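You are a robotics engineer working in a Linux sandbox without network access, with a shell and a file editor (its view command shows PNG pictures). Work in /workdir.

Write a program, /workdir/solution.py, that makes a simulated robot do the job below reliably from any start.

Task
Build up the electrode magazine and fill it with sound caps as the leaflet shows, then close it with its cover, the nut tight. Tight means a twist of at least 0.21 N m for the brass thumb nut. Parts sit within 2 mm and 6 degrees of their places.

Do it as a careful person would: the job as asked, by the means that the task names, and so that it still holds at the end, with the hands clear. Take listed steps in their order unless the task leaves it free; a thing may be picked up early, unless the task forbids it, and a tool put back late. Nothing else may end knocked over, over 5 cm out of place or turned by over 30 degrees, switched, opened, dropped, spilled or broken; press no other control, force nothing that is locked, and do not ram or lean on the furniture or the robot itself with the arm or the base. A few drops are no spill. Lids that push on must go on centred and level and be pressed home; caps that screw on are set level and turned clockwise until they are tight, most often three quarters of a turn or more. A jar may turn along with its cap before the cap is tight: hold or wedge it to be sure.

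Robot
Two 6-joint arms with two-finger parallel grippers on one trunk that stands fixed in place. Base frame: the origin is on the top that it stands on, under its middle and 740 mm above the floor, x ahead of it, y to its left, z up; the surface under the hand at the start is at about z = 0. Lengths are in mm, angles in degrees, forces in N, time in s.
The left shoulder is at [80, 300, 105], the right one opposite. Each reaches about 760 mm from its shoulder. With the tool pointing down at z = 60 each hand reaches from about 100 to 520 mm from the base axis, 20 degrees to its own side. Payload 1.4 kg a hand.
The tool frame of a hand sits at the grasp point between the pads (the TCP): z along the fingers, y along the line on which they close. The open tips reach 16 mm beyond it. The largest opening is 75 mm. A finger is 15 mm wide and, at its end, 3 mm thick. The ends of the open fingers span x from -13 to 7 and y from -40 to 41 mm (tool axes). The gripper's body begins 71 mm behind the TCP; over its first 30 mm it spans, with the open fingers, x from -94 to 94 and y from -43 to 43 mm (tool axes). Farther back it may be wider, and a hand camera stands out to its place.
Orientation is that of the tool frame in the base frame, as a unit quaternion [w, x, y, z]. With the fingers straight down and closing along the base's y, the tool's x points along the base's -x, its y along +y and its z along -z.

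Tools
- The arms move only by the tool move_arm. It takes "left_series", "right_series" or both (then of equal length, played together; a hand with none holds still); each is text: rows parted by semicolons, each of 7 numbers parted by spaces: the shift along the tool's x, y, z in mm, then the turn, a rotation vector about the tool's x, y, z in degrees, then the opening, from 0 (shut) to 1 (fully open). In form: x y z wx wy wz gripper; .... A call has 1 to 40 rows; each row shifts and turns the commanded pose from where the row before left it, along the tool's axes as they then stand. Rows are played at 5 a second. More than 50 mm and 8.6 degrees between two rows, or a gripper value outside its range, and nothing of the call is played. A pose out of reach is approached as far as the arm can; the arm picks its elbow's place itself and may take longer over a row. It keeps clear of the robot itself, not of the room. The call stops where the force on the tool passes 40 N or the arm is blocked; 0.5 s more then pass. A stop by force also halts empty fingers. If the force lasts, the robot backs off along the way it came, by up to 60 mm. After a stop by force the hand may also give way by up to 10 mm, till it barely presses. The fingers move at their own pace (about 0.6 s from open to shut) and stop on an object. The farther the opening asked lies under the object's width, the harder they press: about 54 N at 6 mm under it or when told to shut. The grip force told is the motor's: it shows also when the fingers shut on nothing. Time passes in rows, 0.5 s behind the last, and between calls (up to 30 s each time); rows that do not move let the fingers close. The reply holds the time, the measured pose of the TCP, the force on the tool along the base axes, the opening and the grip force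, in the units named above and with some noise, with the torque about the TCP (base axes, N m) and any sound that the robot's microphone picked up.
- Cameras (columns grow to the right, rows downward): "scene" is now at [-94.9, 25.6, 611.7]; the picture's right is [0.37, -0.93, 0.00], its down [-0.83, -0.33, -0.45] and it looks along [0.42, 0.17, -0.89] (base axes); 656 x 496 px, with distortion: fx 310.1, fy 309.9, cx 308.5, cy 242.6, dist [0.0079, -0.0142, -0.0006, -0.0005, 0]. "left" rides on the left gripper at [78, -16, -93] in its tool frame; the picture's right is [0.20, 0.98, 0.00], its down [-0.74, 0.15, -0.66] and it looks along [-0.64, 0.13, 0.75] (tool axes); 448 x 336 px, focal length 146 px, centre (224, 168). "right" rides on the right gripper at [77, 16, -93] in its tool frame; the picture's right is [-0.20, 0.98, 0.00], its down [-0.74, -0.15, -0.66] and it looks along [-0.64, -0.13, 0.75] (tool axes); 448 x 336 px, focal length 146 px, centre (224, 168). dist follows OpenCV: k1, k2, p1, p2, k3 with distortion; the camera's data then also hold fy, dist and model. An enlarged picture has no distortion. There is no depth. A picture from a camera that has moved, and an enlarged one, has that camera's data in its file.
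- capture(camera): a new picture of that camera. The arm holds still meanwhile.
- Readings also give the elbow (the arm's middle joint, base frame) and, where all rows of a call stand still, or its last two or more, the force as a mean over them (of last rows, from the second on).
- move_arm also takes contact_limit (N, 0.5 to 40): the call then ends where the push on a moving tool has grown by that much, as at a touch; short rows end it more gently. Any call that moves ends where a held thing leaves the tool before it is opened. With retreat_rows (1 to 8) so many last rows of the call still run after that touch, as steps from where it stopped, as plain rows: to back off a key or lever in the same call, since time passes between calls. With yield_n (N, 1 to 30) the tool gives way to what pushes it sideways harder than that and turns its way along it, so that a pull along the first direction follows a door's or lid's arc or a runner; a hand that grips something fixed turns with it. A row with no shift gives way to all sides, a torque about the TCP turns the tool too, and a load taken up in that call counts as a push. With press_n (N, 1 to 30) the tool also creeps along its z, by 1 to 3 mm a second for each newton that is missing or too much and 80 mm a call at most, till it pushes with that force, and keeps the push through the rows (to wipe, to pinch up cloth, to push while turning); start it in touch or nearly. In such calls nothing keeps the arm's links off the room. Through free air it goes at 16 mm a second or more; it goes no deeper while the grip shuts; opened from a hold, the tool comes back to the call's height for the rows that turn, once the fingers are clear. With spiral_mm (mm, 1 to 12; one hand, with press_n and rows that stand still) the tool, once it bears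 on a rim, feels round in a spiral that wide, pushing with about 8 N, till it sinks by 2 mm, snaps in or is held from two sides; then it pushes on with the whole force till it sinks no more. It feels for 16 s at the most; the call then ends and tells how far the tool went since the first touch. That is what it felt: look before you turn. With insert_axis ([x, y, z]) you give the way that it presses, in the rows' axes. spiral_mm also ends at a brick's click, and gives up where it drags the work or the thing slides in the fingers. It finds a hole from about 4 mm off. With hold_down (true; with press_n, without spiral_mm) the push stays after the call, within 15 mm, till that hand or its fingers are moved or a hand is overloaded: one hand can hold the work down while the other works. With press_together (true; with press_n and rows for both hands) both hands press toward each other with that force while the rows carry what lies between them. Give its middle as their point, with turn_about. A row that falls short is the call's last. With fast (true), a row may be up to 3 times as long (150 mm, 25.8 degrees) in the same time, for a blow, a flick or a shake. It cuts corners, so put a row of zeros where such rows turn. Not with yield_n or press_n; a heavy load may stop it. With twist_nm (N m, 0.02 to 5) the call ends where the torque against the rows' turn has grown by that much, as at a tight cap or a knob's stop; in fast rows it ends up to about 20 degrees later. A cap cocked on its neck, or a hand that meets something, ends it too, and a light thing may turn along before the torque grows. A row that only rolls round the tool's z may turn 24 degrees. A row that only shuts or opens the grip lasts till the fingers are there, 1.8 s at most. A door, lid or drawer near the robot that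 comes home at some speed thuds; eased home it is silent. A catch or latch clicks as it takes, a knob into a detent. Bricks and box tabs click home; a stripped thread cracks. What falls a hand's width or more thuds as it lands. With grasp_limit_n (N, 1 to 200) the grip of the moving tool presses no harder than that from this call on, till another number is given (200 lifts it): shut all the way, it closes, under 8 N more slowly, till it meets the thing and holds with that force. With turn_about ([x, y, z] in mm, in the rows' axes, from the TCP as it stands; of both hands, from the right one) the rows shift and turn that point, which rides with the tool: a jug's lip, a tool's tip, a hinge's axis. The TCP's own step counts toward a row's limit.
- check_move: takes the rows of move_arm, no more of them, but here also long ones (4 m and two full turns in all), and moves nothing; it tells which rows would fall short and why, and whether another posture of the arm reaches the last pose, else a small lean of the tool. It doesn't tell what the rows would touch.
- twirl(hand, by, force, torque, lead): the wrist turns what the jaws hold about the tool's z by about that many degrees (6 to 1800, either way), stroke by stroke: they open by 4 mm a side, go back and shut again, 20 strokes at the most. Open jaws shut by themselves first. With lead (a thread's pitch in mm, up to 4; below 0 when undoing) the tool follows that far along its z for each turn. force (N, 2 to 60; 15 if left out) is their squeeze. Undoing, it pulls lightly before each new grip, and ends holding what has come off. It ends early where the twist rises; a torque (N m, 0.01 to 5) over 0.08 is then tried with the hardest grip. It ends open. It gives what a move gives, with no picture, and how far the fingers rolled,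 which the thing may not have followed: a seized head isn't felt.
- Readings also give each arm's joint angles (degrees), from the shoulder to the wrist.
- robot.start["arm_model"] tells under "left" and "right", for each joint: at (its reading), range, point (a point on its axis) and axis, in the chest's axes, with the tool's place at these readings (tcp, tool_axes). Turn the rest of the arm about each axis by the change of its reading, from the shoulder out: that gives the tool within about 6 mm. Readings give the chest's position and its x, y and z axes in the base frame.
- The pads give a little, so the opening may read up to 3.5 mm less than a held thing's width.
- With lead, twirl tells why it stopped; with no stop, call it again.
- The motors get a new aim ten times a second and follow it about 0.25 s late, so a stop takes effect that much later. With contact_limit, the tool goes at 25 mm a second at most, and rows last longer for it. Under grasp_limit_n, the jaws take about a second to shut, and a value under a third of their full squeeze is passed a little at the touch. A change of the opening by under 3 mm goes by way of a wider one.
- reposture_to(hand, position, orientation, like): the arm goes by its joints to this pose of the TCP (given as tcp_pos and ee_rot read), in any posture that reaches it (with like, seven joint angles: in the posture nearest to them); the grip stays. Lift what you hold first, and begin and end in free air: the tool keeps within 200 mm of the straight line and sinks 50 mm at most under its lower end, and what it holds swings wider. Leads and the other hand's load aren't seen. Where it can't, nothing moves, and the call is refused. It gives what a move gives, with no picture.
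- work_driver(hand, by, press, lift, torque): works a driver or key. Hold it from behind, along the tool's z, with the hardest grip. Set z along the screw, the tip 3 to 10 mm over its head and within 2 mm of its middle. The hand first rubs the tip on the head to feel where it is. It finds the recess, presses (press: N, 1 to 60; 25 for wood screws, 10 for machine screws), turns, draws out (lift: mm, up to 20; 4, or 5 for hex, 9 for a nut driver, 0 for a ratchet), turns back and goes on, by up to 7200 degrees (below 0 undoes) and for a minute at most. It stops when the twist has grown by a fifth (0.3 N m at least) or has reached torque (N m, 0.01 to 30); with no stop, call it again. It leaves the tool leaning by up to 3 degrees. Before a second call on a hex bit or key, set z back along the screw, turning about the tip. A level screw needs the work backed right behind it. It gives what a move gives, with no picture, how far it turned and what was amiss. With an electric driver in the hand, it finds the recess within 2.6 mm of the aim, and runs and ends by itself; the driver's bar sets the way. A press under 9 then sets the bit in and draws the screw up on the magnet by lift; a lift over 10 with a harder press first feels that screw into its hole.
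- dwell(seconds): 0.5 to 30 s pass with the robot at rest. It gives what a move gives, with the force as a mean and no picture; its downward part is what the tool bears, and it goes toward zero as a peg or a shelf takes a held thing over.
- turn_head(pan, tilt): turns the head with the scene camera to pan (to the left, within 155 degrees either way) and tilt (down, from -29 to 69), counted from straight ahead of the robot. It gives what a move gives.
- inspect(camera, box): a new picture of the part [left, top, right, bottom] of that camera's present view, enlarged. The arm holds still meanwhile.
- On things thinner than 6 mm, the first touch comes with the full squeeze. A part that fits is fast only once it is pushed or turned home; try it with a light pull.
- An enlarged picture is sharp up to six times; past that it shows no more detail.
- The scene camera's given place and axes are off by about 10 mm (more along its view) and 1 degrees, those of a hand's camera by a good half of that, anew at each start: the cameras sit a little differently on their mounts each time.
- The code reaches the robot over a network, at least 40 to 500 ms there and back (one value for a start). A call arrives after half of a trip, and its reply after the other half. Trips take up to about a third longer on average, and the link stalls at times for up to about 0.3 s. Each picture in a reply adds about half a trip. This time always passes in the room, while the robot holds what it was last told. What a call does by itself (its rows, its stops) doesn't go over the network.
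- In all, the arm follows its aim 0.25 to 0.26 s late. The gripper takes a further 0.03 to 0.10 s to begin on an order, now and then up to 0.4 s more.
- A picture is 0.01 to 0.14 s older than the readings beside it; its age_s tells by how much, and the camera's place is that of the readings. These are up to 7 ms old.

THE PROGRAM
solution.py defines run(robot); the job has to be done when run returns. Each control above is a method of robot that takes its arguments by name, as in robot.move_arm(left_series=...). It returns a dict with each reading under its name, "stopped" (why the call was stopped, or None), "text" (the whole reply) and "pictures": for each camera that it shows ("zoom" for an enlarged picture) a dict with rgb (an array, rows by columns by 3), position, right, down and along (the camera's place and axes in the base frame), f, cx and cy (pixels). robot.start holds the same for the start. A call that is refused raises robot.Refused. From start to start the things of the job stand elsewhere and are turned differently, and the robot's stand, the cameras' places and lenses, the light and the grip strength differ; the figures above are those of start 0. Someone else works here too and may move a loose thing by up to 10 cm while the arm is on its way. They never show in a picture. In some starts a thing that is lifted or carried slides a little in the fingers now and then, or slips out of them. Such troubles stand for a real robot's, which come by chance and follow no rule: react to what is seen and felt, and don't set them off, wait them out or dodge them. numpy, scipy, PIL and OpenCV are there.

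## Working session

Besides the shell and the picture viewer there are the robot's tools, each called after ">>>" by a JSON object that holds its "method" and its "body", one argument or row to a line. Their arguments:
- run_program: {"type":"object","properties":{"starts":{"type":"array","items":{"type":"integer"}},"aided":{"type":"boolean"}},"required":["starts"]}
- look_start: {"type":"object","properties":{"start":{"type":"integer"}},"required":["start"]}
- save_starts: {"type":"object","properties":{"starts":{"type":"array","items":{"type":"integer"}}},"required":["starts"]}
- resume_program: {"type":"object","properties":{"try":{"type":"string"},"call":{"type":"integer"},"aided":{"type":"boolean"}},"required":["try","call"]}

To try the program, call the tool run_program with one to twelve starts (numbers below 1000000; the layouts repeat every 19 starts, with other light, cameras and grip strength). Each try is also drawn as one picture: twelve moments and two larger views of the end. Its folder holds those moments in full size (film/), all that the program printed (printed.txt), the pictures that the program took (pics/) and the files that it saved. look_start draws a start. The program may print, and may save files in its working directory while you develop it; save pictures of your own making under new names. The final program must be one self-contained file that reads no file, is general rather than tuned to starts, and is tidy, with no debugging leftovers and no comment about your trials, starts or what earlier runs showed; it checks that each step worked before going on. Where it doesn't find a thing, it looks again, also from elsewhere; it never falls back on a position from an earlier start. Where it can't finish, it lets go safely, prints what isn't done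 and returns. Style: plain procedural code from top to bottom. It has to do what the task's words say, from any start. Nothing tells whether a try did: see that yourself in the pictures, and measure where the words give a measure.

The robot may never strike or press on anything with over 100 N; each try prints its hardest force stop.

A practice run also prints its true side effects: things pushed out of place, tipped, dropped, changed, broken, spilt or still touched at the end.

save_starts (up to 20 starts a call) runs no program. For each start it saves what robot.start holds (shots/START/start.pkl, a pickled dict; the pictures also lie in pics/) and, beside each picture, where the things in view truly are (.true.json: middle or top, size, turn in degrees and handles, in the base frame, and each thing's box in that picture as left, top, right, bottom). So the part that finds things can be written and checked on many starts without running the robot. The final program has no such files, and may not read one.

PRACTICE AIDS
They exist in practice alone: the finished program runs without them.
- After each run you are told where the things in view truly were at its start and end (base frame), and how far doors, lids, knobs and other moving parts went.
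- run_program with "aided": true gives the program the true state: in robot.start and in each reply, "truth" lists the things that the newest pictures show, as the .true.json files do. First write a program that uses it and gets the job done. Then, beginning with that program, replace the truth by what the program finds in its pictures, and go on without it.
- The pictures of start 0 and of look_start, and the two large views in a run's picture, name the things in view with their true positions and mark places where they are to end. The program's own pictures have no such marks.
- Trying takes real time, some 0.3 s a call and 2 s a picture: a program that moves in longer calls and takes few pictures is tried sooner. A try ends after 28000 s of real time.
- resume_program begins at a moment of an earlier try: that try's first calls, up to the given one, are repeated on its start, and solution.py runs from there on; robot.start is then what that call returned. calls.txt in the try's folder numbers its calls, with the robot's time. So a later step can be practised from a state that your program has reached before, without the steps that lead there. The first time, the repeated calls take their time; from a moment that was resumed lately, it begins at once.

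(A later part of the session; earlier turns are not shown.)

View /workdir/pics/a.png

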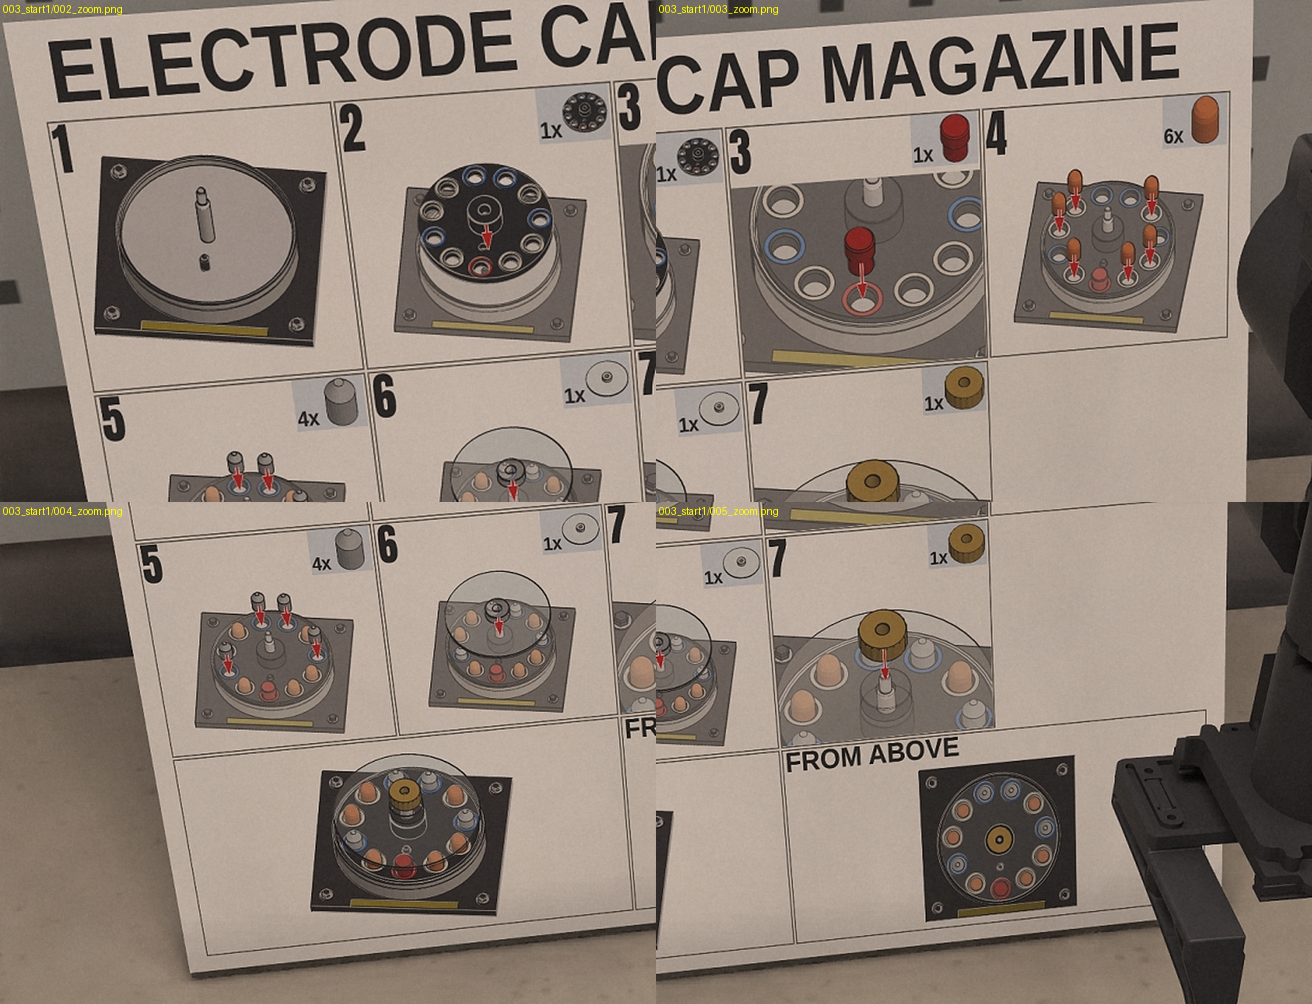

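View /workdir/pics/b.png

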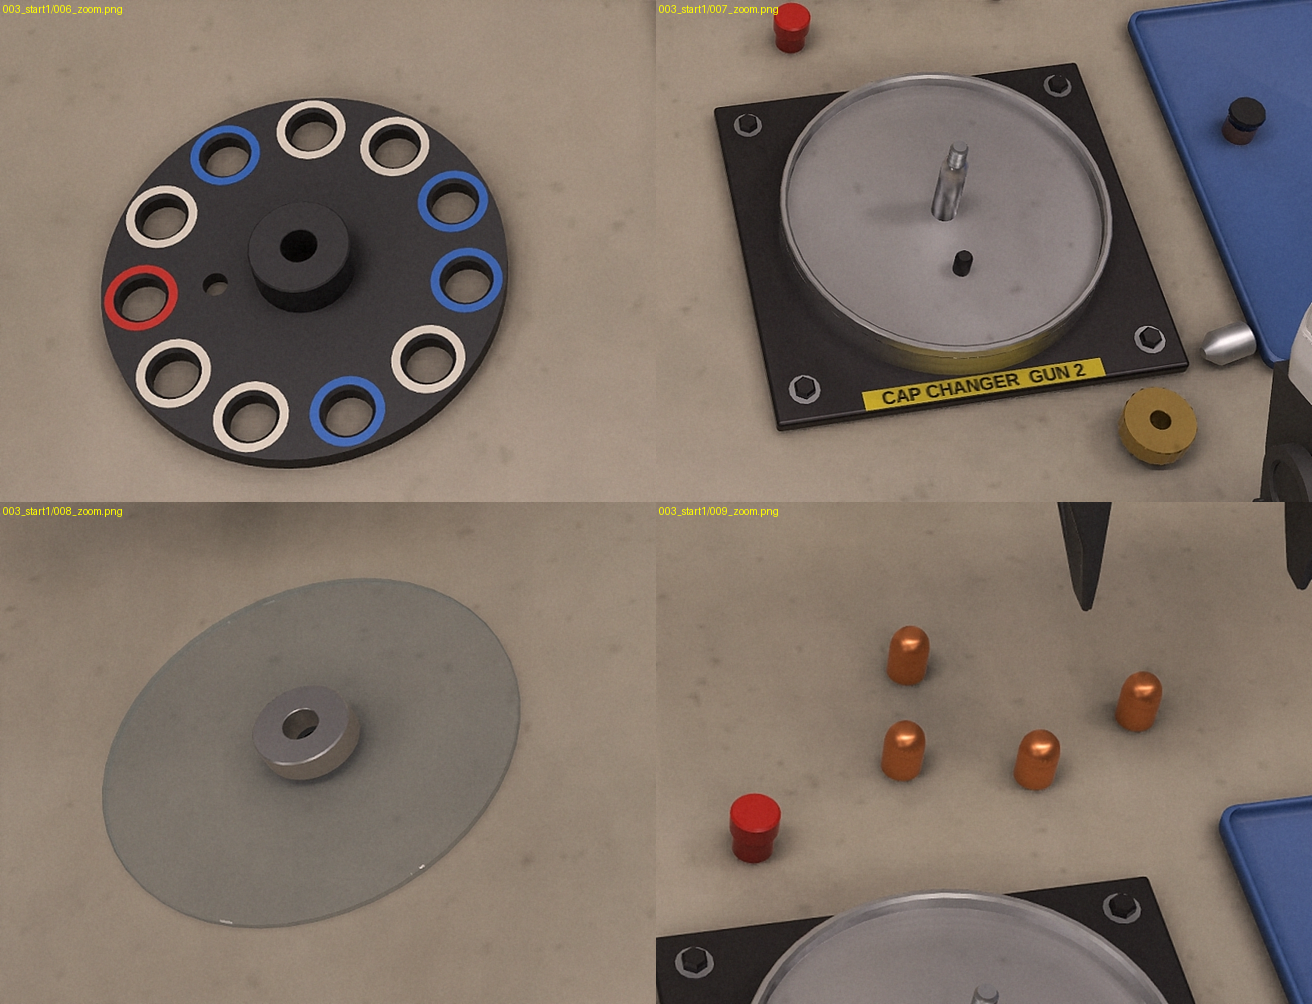

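View /workdir/pics/sheet0.png

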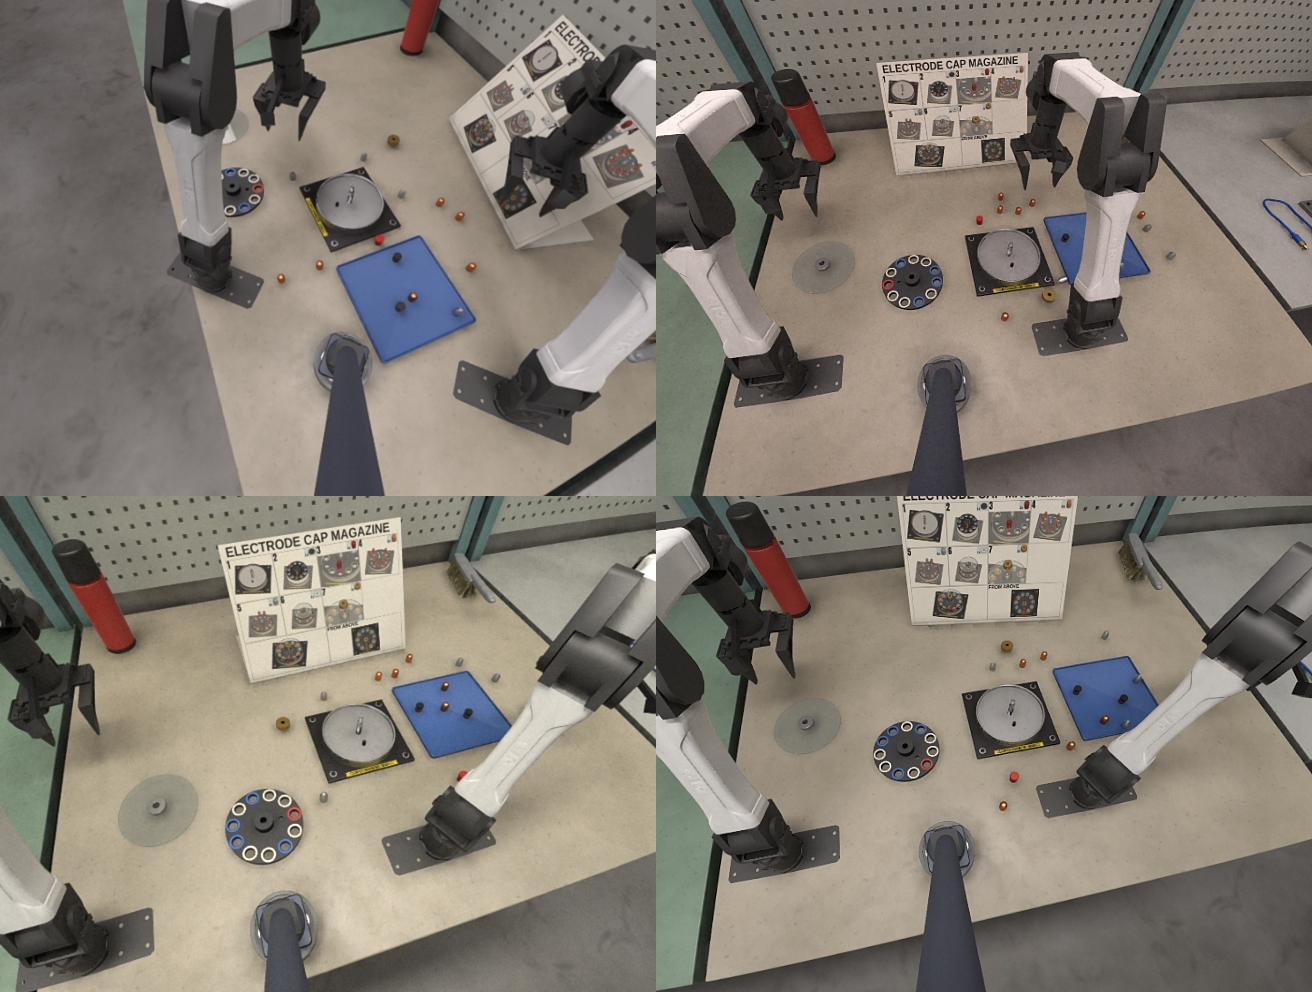

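View /workdir/pics/sheet1.png

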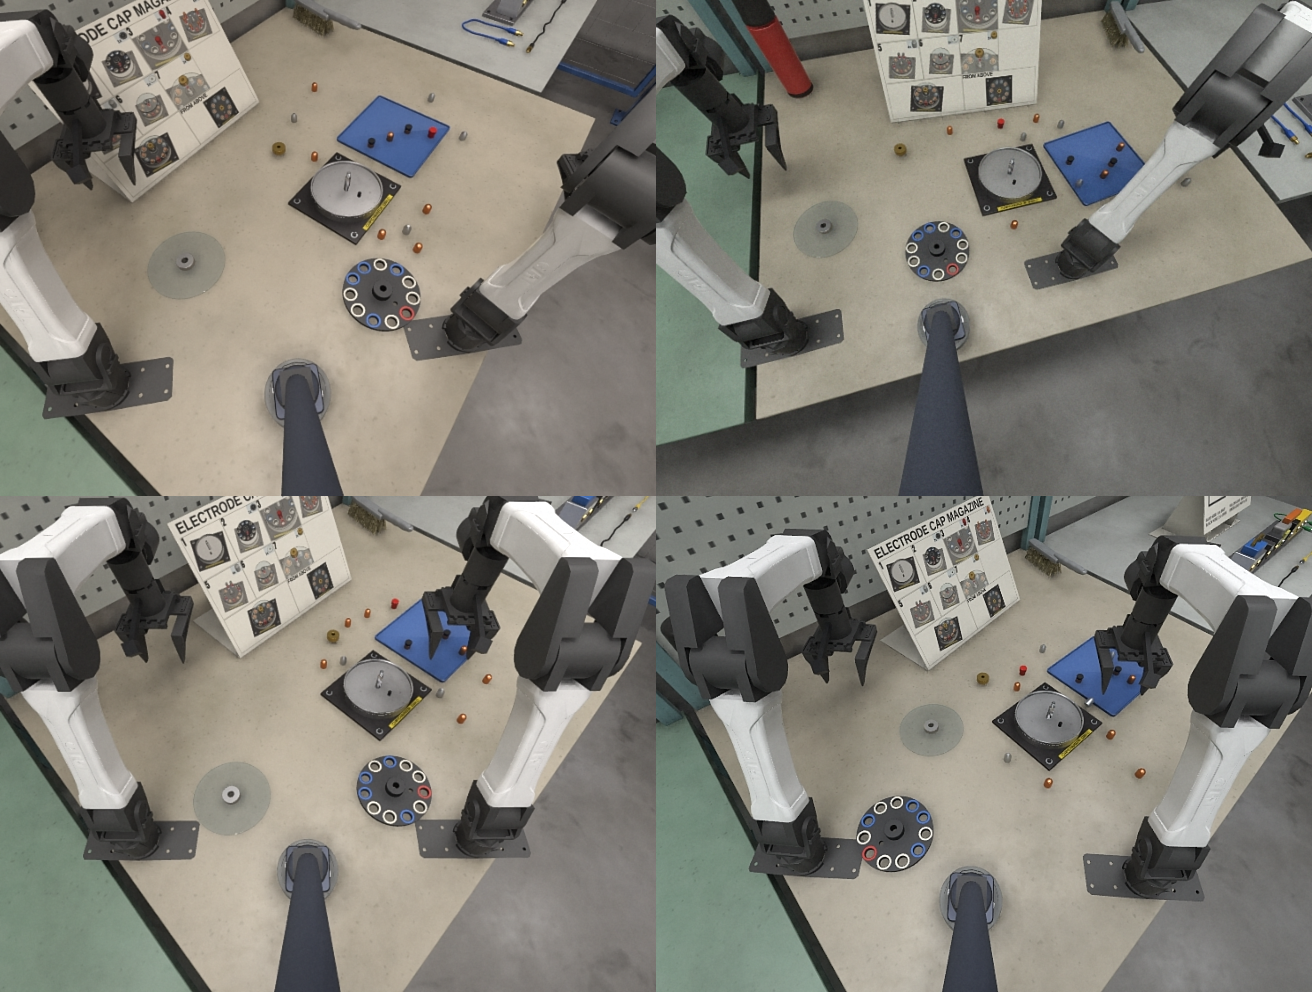

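View /workdir/pics/sheet2.png

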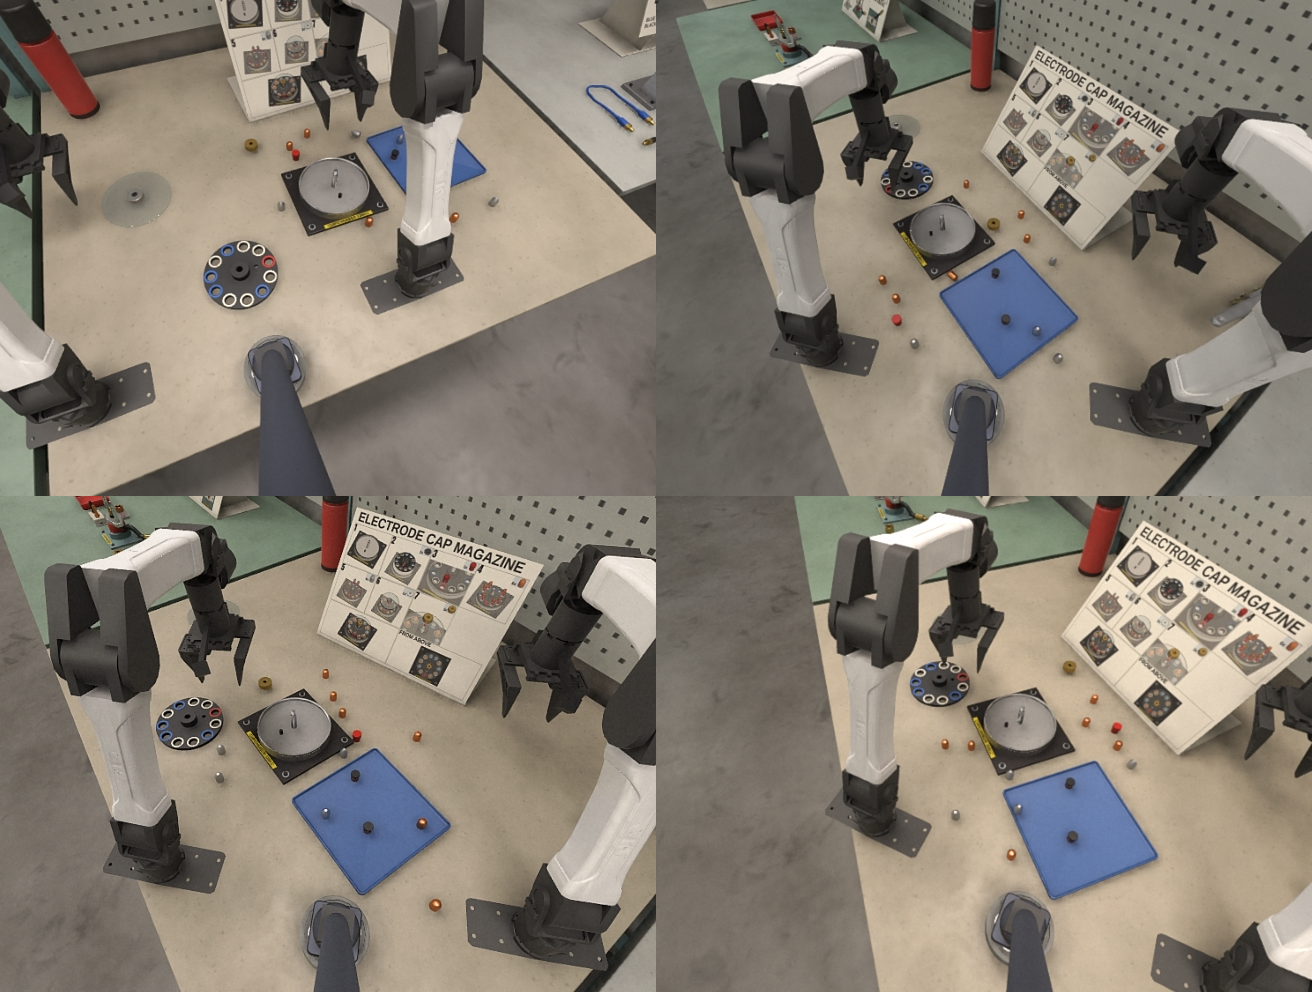

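View /workdir/pics/sheet3.png

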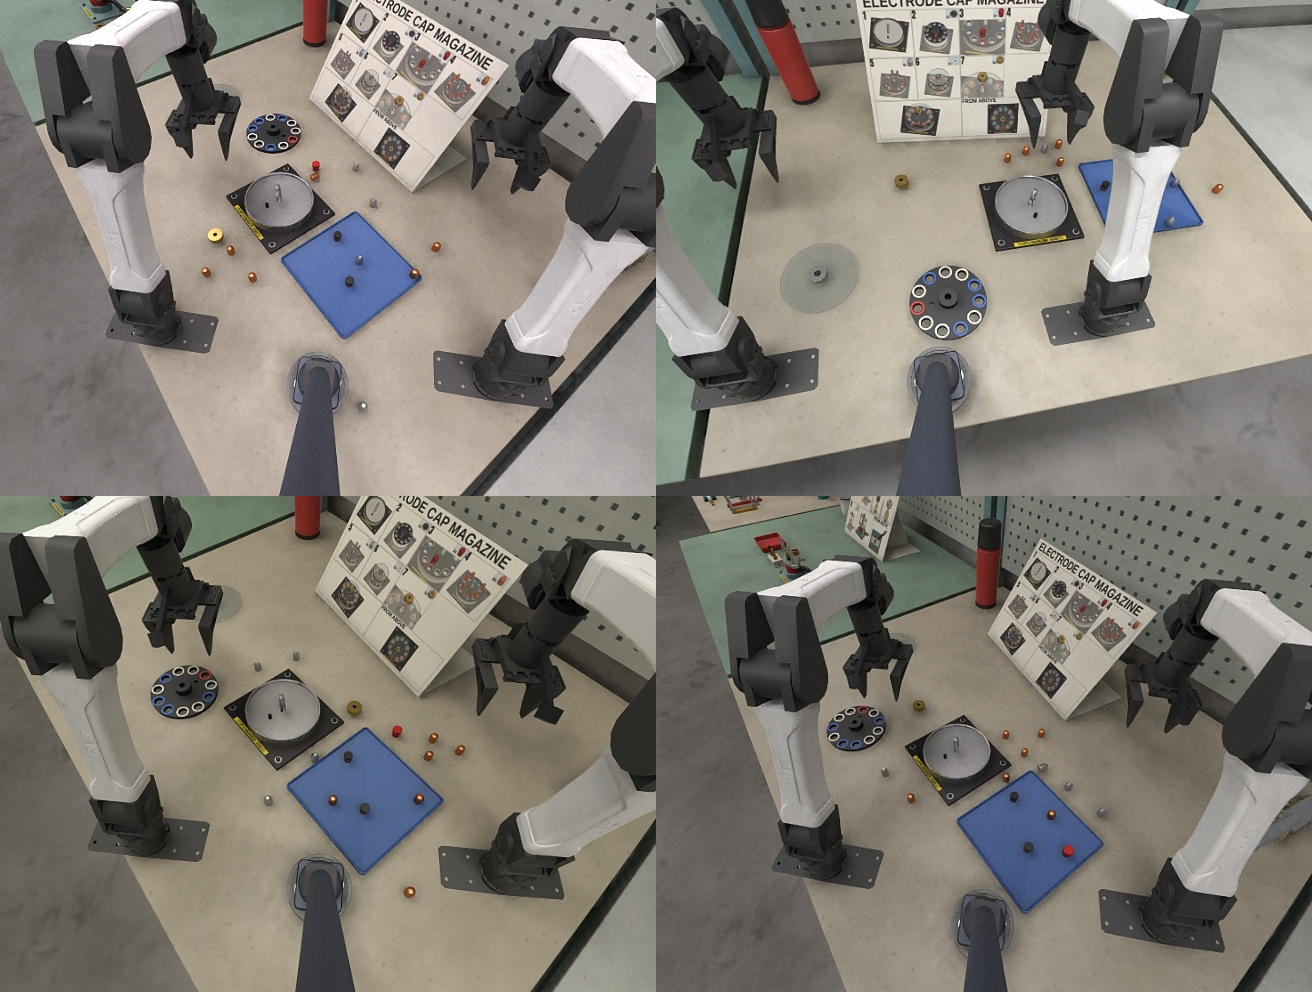

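View /workdir/pics/sheet4.png

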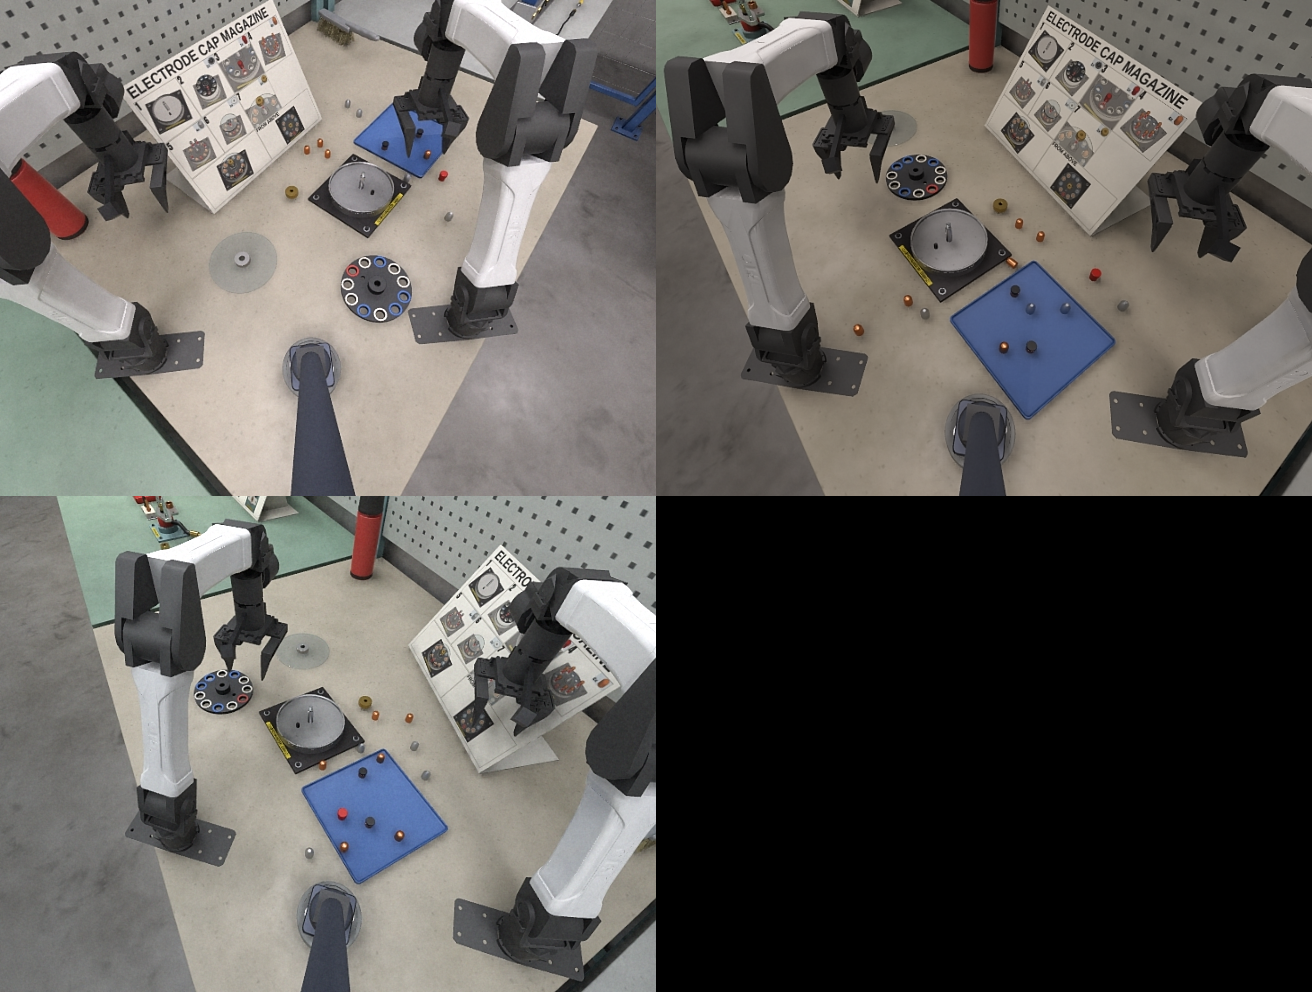

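```bash
cd /workdir; cat > tab.py <<'EOF'
import json,pickle,numpy as np
short={'black cap carrier':'CAR','red end stop':'RED','domed copper cap':'cu','pointed silver cap':'ag','clear magazine cover':'COV','brass thumb nut':'NUT','burnt welding cap':'burnt','blue cap tray':'TRAY','leaflet':'LEAF'}
def things(i):
    T={}
    for c in ('scene','left','right'):
        for t in json.load(open(f'/workdir/shots/{i}/pics/000_{c}.true.json'))['things']:
            T[(t['name'],tuple(t['centre']))]=t
    return list(T.values())
if __name__=='__main__':
  for i in range(19):
    s=pickle.load(open(f'/workdir/shots/{i}/start.pkl','rb'))
    print('==',i,'L',s['left_tcp_pos'],'R',s['right_tcp_pos'],s['head pan, tilt'],s['pictures']['scene']['position'],s['pictures']['scene']['f'],s['pictures']['left']['f'])
    print('  '+'; '.join(f"{short.get(t['name'],t['name'])} {int(t['centre'][0])},{int(t['centre'][1])},{int(t['centre'][2])}"+(f" y{int(t['yaw'])}" if t['name'] in('black cap carrier','leaflet','blue cap tray') or t['tilt'] else '')+(f" TILT{t['tilt']}" if t['tilt'] else '') for t in sorted(things(i),key=lambda t:t['name'])))
EOF
python3 tab.py
```

```text
== 0 L [396.2, 291.8, 116.6] R [390.3, -219.1, 122.8] [21.5, 63.0] [-94.9  25.6 611.7] 310.1 146.3
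  CAR 268,371,13 y29; NUT 579,62,9; burnt 245,-37,14; COV 456,516,8; cu 287,-188,11; cu 107,170,11; cu 408,-144,11; cu 429,-94,11; cu 173,-89,15; cu 166,108,11; LEAF 601,-249,133 y-149; ag 177,-177,16; ag 417,-4,12; ag 363,258,12; ag 494,117,12; RED 271,10,11
== 1 L [400.0, 291.9, 112.7] R [400.8, -292.5, 122.0] [-7.7, 54.8] [-79.8 -10.9 622.5] 288.4 146.3
  CAR 241,49,13 y-177; TRAY 275,-425,5 y-90; NUT 150,-258,9; burnt 299,-353,14; burnt 251,-449,14; COV 317,264,8; cu 117,-147,11; cu 474,-221,11; cu 344,-595,11; cu 436,-306,11; cu 425,-208,11; cu 413,-258,11; ag 207,-603,12; ag 299,-588,12; ag 184,-303,8 y-168 TILT90; RED 394,-143,11
== 2 L [399.3, 291.9, 115.7] R [187.7, -628.7, 116.1] [-16.9, 55.6] [-83.5 -23.2 621.4] 348.1 146.3
  CAR 179,-5,13 y3; TRAY 325,-475,5 y-90; NUT 393,-93,9; burnt 301,-499,14; COV 269,183,8; cu 470,-399,11; cu 472,-356,11; cu 391,-492,15; cu 510,-457,11; cu 281,-647,11; cu 334,-460,15; ag 198,-126,12; ag 385,-629,12; ag 460,-573,12; ag 449,-206,12; RED 161,-404,11
== 3 L [398.5, 292.8, 114.7] R [187.5, -629.2, 116.0] [-11.0, 61.1] [-88.6 -13.9 614.1] 309.0 146.3
  CAR 228,52,13 y-48; TRAY 279,-441,5 y-89; NUT 474,-241,9; burnt 255,-465,14; COV 339,268,8; cu 64,-123,11; cu 412,-266,11; cu 211,-400,15; cu 426,-327,11; cu 223,-586,11; cu 165,-303,11; ag 305,-526,16; ag 191,-442,16; ag 418,-188,12; ag 463,-513,12; RED 118,-160,11
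== 4 L [400.6, 292.3, 117.2] R [184.0, -525.3, 122.9] [-8.8, 58.8] [-85.1 -11.6 617. ] 356.2 146.3
  CAR 154,-177,13 y-53; NUT 547,-29,9; COV 271,182,8; cu 768,-151,11; cu 512,-109,11; cu 546,-301,15; cu 235,-273,11; cu 277,-210,11; cu 325,-322,11; LEAF 654,219,133 y-45; ag 652,-79,12; ag 680,-453,12; ag 527,-483,12; ag 280,-264,12; RED 543,-406,15; vacuum flask 375,530,127
== 5 L [399.4, 292.8, 114.7] R [187.2, -628.9, 116.5] [-15.4, 65.7] [-96.4 -17.5 608.5] 289.1 146.3
  CAR 168,-23,13 y-68; TRAY 305,-479,5 y-82; NUT 471,9,9; burnt 284,-507,14; burnt 319,-405,14; COV 292,218,8; cu 183,-209,11; cu 326,-550,15; cu 483,-376,11; cu 256,-470,15; cu 504,-133,11; ag 248,-398,16; ag 445,-434,12; ag 184,-658,12; ag 429,-319,12; RED 488,-274,11
== 6 L [400.2, 292.2, 114.7] R [400.3, -292.0, 122.4] [0.4, 60.3] [-8.410e+01  5.000e-01  6.113e+02] 344.5 146.3
  CAR 154,-169,13 y-7; TRAY 566,-318,5 y-45; NUT 564,-66,9; burnt 532,-250,14; COV 142,145,8; cu 614,-107,11; cu 315,-336,11; cu 425,-421,11; cu 650,-161,11; cu 511,-383,15; cu 473,-40,11; ag 484,-88,12; ag 384,-304,12; ag 538,-323,16; ag 668,-346,16; RED 684,-238,11
== 7 L [399.9, 292.9, 114.9] R [398.5, -292.8, 122.5] [2.7, 56.9] [-81.8   3.7 619.6] 329.0 146.3
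  CAR 113,148,13 y-132; TRAY 566,-318,5 y-45; NUT 520,-5,9; burnt 532,-250,14; COV 360,109,8; cu 266,-342,11; cu 498,-92,11; cu 707,-422,11; cu 231,-148,11; cu 536,-382,15; cu 363,-300,11; ag 646,-167,12; ag 457,-266,12 y30 TILT66; ag 287,-65,12; ag 623,-349,16; RED 555,-108,11
== 8 L [400.2, 292.2, 106.4] R [400.6, -293.1, 122.7] [-20.7, 61.8] [-92.8 -25.4 613.3] 338.5 146.3
  CAR 195,8,13 y4; TRAY 337,-489,5 y-86; NUT 507,-107,9; burnt 356,-416,14; burnt 314,-515,14; COV 452,173,8; cu 474,-193,11; cu 499,-248,11; cu 155,-453,11; cu 210,-277,11; cu 363,-556,15; ag 396,-452,16; ag 159,-558,12; ag 314,-117,12; ag 458,-362,8 y-54 TILT90; RED 439,-196,11
== 9 L [399.4, 292.4, 117.3] R [308.4, -293.0, 124.7] [10.5, 54.9] [-80.5  14.7 622.4] 315.4 146.3
  CAR 536,278,13 y-123; TRAY 212,-35,5 y-135; NUT 418,21,9; COV 754,378,8; cu 183,195,11; cu 544,113,11; cu 464,-43,11; cu 392,-63,11; cu 219,237,11; cu 260,91,8 y-32 TILT90; hand brush 297,-524,39; ag 167,-98,16; ag 123,-141,12; ag 99,131,12; ag 339,-126,12; RED 136,178,11
== 10 L [398.4, 292.8, 114.7] R [400.9, -292.0, 122.4] [10.7, 55.0] [-80.6  15.1 622.3] 364.7 146.3
  CAR 357,370,13 y37; NUT 495,234,9; burnt 280,-2,14; COV 745,452,8; cu 72,-151,11; cu 438,43,11; cu 204,-129,15; cu 554,99,11; cu 401,-120,11; cu 484,71,11; hand brush 297,-524,39; ag 232,259,12; ag 296,277,12; ag 332,27,12; ag 192,42,16; RED 378,5,11
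== 11 L [399.3, 292.6, 111.3] R [400.1, -292.3, 127.0] [25.9, 54.8] [-87.2  35.4 622.5] 353.6 146.3
  CAR 414,357,13 y42; NUT 596,90,9; COV 629,413,8; cu 280,210,11; cu 445,8,11; cu 414,-68,11; cu 104,50,11; cu 259,261,11; cu 519,9,11; hand brush 297,-524,39; LEAF 652,-80,133 y-128; ag 127,170,12; ag 250,111,12; ag 187,69,16; ag 380,-103,12; RED 455,-54,11
== 12 L [400.2, 291.6, 115.5] R [398.5, -293.3, 122.8] [9.4, 59.6] [-86.2  12.1 616. ] 340.0 146.3
  CAR 604,200,13 y-20; NUT 264,255,9; burnt 302,-2,14; COV 711,391,8; cu 467,69,8 y-138 TILT90; cu 311,-212,11; cu 178,250,11; cu 235,215,11; cu 182,156,11; cu 238,-164,15; hand brush 297,-524,39; ag -19,-78,12; ag 252,-53,16; ag 511,-25,12; ag 407,-73,12; RED 497,72,11
== 13 L [398.5, 292.9, 114.6] R [399.1, -292.9, 122.1] [-9.5, 60.7] [-87.9 -12.1 614.5] 336.2 146.3
  CAR 139,-34,13 y-175; TRAY 319,-495,5 y-90; NUT 436,27,9; burnt 344,-423,14; burnt 295,-519,14; COV 232,203,8; cu 492,-364,11; cu 468,-228,11; cu 296,-677,11; cu 293,-423,15; cu 435,-349,11; cu 484,-278,11; LEAF 648,-143,133 y-96; ag 326,-585,16; ag 229,-523,16; ag 483,-325,12
== 14 L [399.2, 292.1, 117.3] R [307.2, -293.5, 124.9] [5.1, 59.3] [-85.1   6.6 616.4] 357.3 146.3
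  CAR 377,326,13 y53; TRAY 177,-71,5 y-135; NUT 365,-45,9; burnt 245,-37,14; COV 672,332,8; cu 172,-169,15; cu 309,-207,11; cu 285,-258,11; cu 267,-195,11; cu 12,-146,11; cu 153,-13,15; ag 142,104,12; ag 461,178,12; ag 239,27,12; ag 502,94,12; RED 315,-133,11
== 15 L [399.6, 291.2, 115.5] R [400.3, -291.4, 122.6] [8.9, 52.8] [-77.6  12.9 625.4] 313.6 146.3
  CAR 380,367,13 y94; NUT 471,229,9; burnt 245,-37,14; COV 717,379,8; cu 218,-115,15; cu 209,178,11; cu 368,-53,11; cu 433,-92,11; cu 414,-6,11; cu 292,-17,11; hand brush 262,-559,39; ag 262,254,12; ag 336,-98,8 y-143 TILT90; ag 293,-153,12; ag 243,-218,12; RED 147,-144,15
== 16 L [307.5, 292.2, 127.2] R [399.6, -292.4, 122.5] [-5.3, 60.6] [-87.   -6.8 614.7] 313.9 146.3
  CAR 146,-147,13 y136; TRAY 566,-318,5 y-45; NUT 407,7,9; burnt 532,-250,14; burnt 566,-352,14; COV 238,126,8; cu 567,-82,11; cu 486,-351,15; cu 547,-44,11; cu 478,-514,11; cu 525,-96,11; ag 295,-347,12; ag 419,-281,12; ag 719,-181,12; ag 673,-207,12; RED 413,-369,11
== 17 L [399.2, 292.8, 117.0] R [307.4, -292.8, 124.6] [8.4, 55.2] [-80.4  11.7 622. ] 364.4 146.3
  CAR 520,212,13 y-40; TRAY 177,-71,5 y-135; NUT 452,9,9; burnt 245,-37,14; COV 688,326,8; cu 131,229,11; cu 199,156,11; cu 410,-36,11; cu 311,-26,8 y145 TILT90; cu 382,-81,11; cu 136,-25,15; ag 214,-67,16; ag 178,120,12; ag 224,-129,16; ag 247,-235,12; RED 304,-187,11
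== 18 L [398.4, 292.3, 113.5] R [387.9, -217.3, 128.4] [16.3, 55.2] [-82.8  22.7 621.9] 337.4 146.3
  CAR 415,375,13 y-13; NUT 476,30,9; burnt 280,-2,14; COV 621,233,8; cu 277,83,11; cu 327,-32,15; cu 120,1,15; cu 444,-1,11; cu 169,-93,15; cu 460,-78,11; LEAF 587,-227,133 y-153; ag 92,58,12; ag 343,14,12; ag 383,-99,12; ag 316,-130,12; RED 178,18,15
```

```bash
cd /workdir; cat > solution.py <<'EOF'
import numpy as np, time, pickle
from scipy.spatial.transform import Rotation as Rot
np.set_printoptions(precision=2,suppress=True,linewidth=200)
def pose(r,h):
    q=r[h+'_ee_rot']
    return np.array(r[h+'_tcp_pos'],float),Rot.from_quat([q[1],q[2],q[3],q[0]]).as_matrix()
def rows(p0,R0,p1,R1,g,n=None):
    w=Rot.from_matrix(R0.T@R1).as_rotvec()
    if n is None: n=int(max(1,np.ceil(np.linalg.norm(p1-p0)/30),np.ceil(np.degrees(np.linalg.norm(w))/8)))
    out=[];R=R0
    for k in range(n):
        d=R.T@(p1-p0)/n
        out.append(' '.join('%.3f'%v for v in [*d,*np.degrees(w/n),g]))
        R=R@Rot.from_rotvec(w/n).as_matrix()
    return out
def run(robot):
    r=robot.start
    h='right'
    p,R=pose(r,h)
    D=np.diag([-1.,1,-1])
    def show(r,tag):
        pp,RR=pose(r,h)
        print(tag,'t',r['time_s'],'err',pp-p,np.degrees(Rot.from_matrix(RR@R.T).as_rotvec()),'F',r[h+'_contact_force'],r[h+'_joint angles'],list(r.get('pictures',{})),r['stopped'],'wall %.1f'%(time.time()-t0))
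    t0=time.time()
    p1=np.array([300,-200,130.])
    r=robot.move_arm(right_series=';'.join(rows(p,R,p1,D,1)));p,R=p1,D
    print(r['text']);print(r.keys())
    show(r,'first')
    for k in range(2):
        r=robot.move_arm(right_series='0 0 0 0 0 0 1');show(r,'zero')
    r=robot.dwell(seconds=1);show(r,'dwell');print(r['text'])
    for d in ([1,0,0],)*5+([-1,0,0],)*6+([0,1,0],)*5+([0,-1,0],)*6+([0,0,-1],)*4+([0,0,1],)*5:
        p1=p+d
        r=robot.move_arm(right_series=';'.join(rows(p,R,p1,D,1)));p=p1;show(r,str(d))
    r=robot.check_move(right_series='-400 0 0 0 0 0 1; 0 0 50 0 0 0 1');print(r)
    r=robot.capture(camera='right');print(r['text'],r.keys())
    r=robot.inspect(camera='right',box=[112,0,336,168]);print(r['text'])
    r=robot.turn_head(pan=-30,tilt=55);print(r['text'],r.keys())
EOF
```

```text
(no output)
```

>>> {"method": "run_program", "body": {
  "starts": [1],
  "aided": true
}}

```text
start 1: the program ran to its end; ended at 42 s after 39 calls; force stops 0; side effects: none; picture: runs/004_start1/film.png
truly, at the start (base frame, mm): black cap carrier middle [241.0, 49.0, 13.0], turned -177.0 degrees; red end stop middle [394.0, -143.0, 11.0], turned -99.0 degrees; domed copper cap middle [117.0, -147.0, 11.0], turned 77.0 degrees; domed copper cap middle [474.0, -221.0, 11.0], turned -20.0 degrees; pointed silver cap middle [207.0, -603.0, 12.0], turned 123.0 degrees; domed copper cap middle [344.0, -595.0, 11.0], turned -139.0 degrees; pointed silver cap middle [299.0, -588.0, 12.0], turned -36.0 degrees; domed copper cap middle [436.0, -306.0, 11.0], turned -40.0 degrees; domed copper cap middle [425.0, -208.0, 11.0], turned 25.0 degrees; pointed silver cap middle [184.0, -303.0, 8.0], turned -168.0 degrees; domed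 copper cap middle [413.0, -258.0, 11.0], turned 64.0 degrees; clear magazine cover middle [317.0, 264.0, 8.0], turned 127.0 degrees; brass thumb nut middle [150.0, -258.0, 9.0], turned -6.0 degrees; burnt welding cap middle [299.0, -353.0, 14.0], turned -90.0 degrees; blue cap tray middle [275.0, -425.0, 5.0], turned -90.0 degrees; burnt welding cap middle [251.0, -449.0, 14.0], turned -90.0 degrees
truly, at the end (base frame, mm): black cap carrier middle [241.0, 49.0, 13.0], turned -177.0 degrees; red end stop middle [394.0, -143.0, 11.0], turned -99.0 degrees; domed copper cap middle [117.0, -147.0, 11.0], turned 77.0 degrees; domed copper cap middle [474.0, -221.0, 11.0], turned -20.0 degrees; pointed silver cap middle [207.0, -603.0, 12.0], turned 123.0 degrees; domed copper cap middle [344.0, -595.0, 11.0], turned -139.0 degrees; pointed silver cap middle [196.0, -455.0, 16.0], turned 17.0 degrees; pointed silver cap middle [299.0, -588.0, 12.0], turned -36.0 degrees; domed copper cap middle [436.0, -306.0, 11.0], turned -40.0 degrees; domed copper cap middle [425.0, -208.0, 11.0], turned 25.0 degrees; pointed silver cap middle [184.0, -303.0, 8.0], turned -168.0 degrees; domed copper cap middle [413.0, -258.0, 11.0], turned 64.0 degrees; clear magazine cover middle [317.0, 264.0, 8.0], turned 127.0 degrees; brass thumb nut middle [150.0, -258.0, 9.0], turned -6.0 degrees; burnt welding cap middle [299.0, -353.0, 14.0], turned -90.0 degrees; blue cap tray middle [275.0, -425.0, 5.0], turned -90.0 degrees
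[436.0, -306.0, 11.0], 'size': [16.0, 16.0, 22.0], 'yaw': -40.0, 'tilt': 0, 'foot_top_z': [0.0, 22.0]}, {'name': 'domed copper cap', 'centre': [425.0, -208.0, 11.0], 'size': [16.0, 16.0, 22.0], 'yaw': 25.0, 'tilt': 0, 'foot_top_z': [0.0, 22.0]}, {'name': 'pointed silver cap', 'centre': [184.0, -303.0, 8.0], 'size': [16.0, 16.0, 23.0], 'yaw': -168.0, 'tilt': 90, 'foot_top_z': [-2.0, 17.0]}, {'name': 'domed copper cap', 'centre': [413.0, -258.0, 11.0], 'size': [16.0, 16.0, 22.0], 'yaw': 64.0, 'tilt': 0, 'foot_top_z': [0.0, 22.0]}, {'name': 'clear magazine cover', 'centre': [317.0, 264.0, 8.0], 'size': [148.0, 148.0, 16.0], 'yaw': 127.0, 'tilt': 0, 'foot_top_z': [0.0, 16.0]}, {'name': 'brass thumb nut', 'centre': [150.0, -258.0, 9.0], 'size': [32.0, 32.0, 18.0], 'yaw': -6.0, 'tilt': 0, 'foot_top_z': [0.0, 18.0]}, {'name': 'burnt welding cap', 'centre': [299.0, -353.0, 14.0], 'size': [18.0, 18.0, 19.0], 'yaw': -90.0, 'tilt': 0, 'foot_top_z': [4.0, 23.0]}, {'name': 'blue cap tray', 'centre': [275.0, -425.0, 5.0], 'size': [210.0, 210.0, 9.0], 'yaw': -90.0, 'tilt': 0, 'foot_top_z': [0.0, 9.0]}, {'name': 'burnt welding cap', 'centre': [251.0, -449.0, 14.0], 'size': [18.0, 18.0, 19.0], 'yaw': -90.0, 'tilt': 0, 'foot_top_z': [4.0, 23.0]}], 'pictures': {}}
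taken dict_keys(['stopped', 'text', 'taken', 'truth', 'pictures'])
2.00 times; it has an f, cx and cy of its own
time_s: 41.7
left_tcp_pos: [400.2, 291.8, 112.7]
left_ee_rot: [0.002, -0.005, 1.0, -0.01]
left_contact_force: [-0.3, 0.5, 0.6]
left_torque: [-0.01, -0.04, -0.01]
left_opening: 75.0
left_gripper_force: 0.0
left_joint angles: [0.6, 24.8, 0.0, 77.0, 77.9, 88.8, 1.2]
left_elbow: [190.9, 299.0, 344.8]
right_tcp_pos: [296.0, -197.8, 126.3]
right_ee_rot: [-0.017, 0.001, 1.0, 0.005]
right_contact_force: [3.2, 1.1, 0.0]
right_torque: [0.1, 0.05, -0.04]
right_opening: 75.0
right_gripper_force: 0.0
right_joint angles: [19.4, 7.1, 0.0, 97.1, 77.4, 88.8, 19.5]
right_elbow: [109.9, -283.1, 367.0]
chest position: [-0.1, 0.0, 104.9]
chest axes: [[1.0, 0.0, 0.0], [0.0, 1.0, 0.0], [0.0, 0.0, 1.0]]
head pan, tilt: [-30.0, 55.1] dict_keys(['stopped', 'text', 'time_s', 'left_tcp_pos', 'left_ee_rot', 'left_contact_force', 'left_torque', 'left_opening', 'left_gripper_force', 'left_joint angles', 'left_elbow', 'right_tcp_pos', 'right_ee_rot', 'right_contact_force', 'right_torque', 'right_opening', 'right_gripper_force', 'right_joint angles', 'right_elbow', 'chest position', 'chest axes', 'head pan, tilt', 'truth', 'pictures'])
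```

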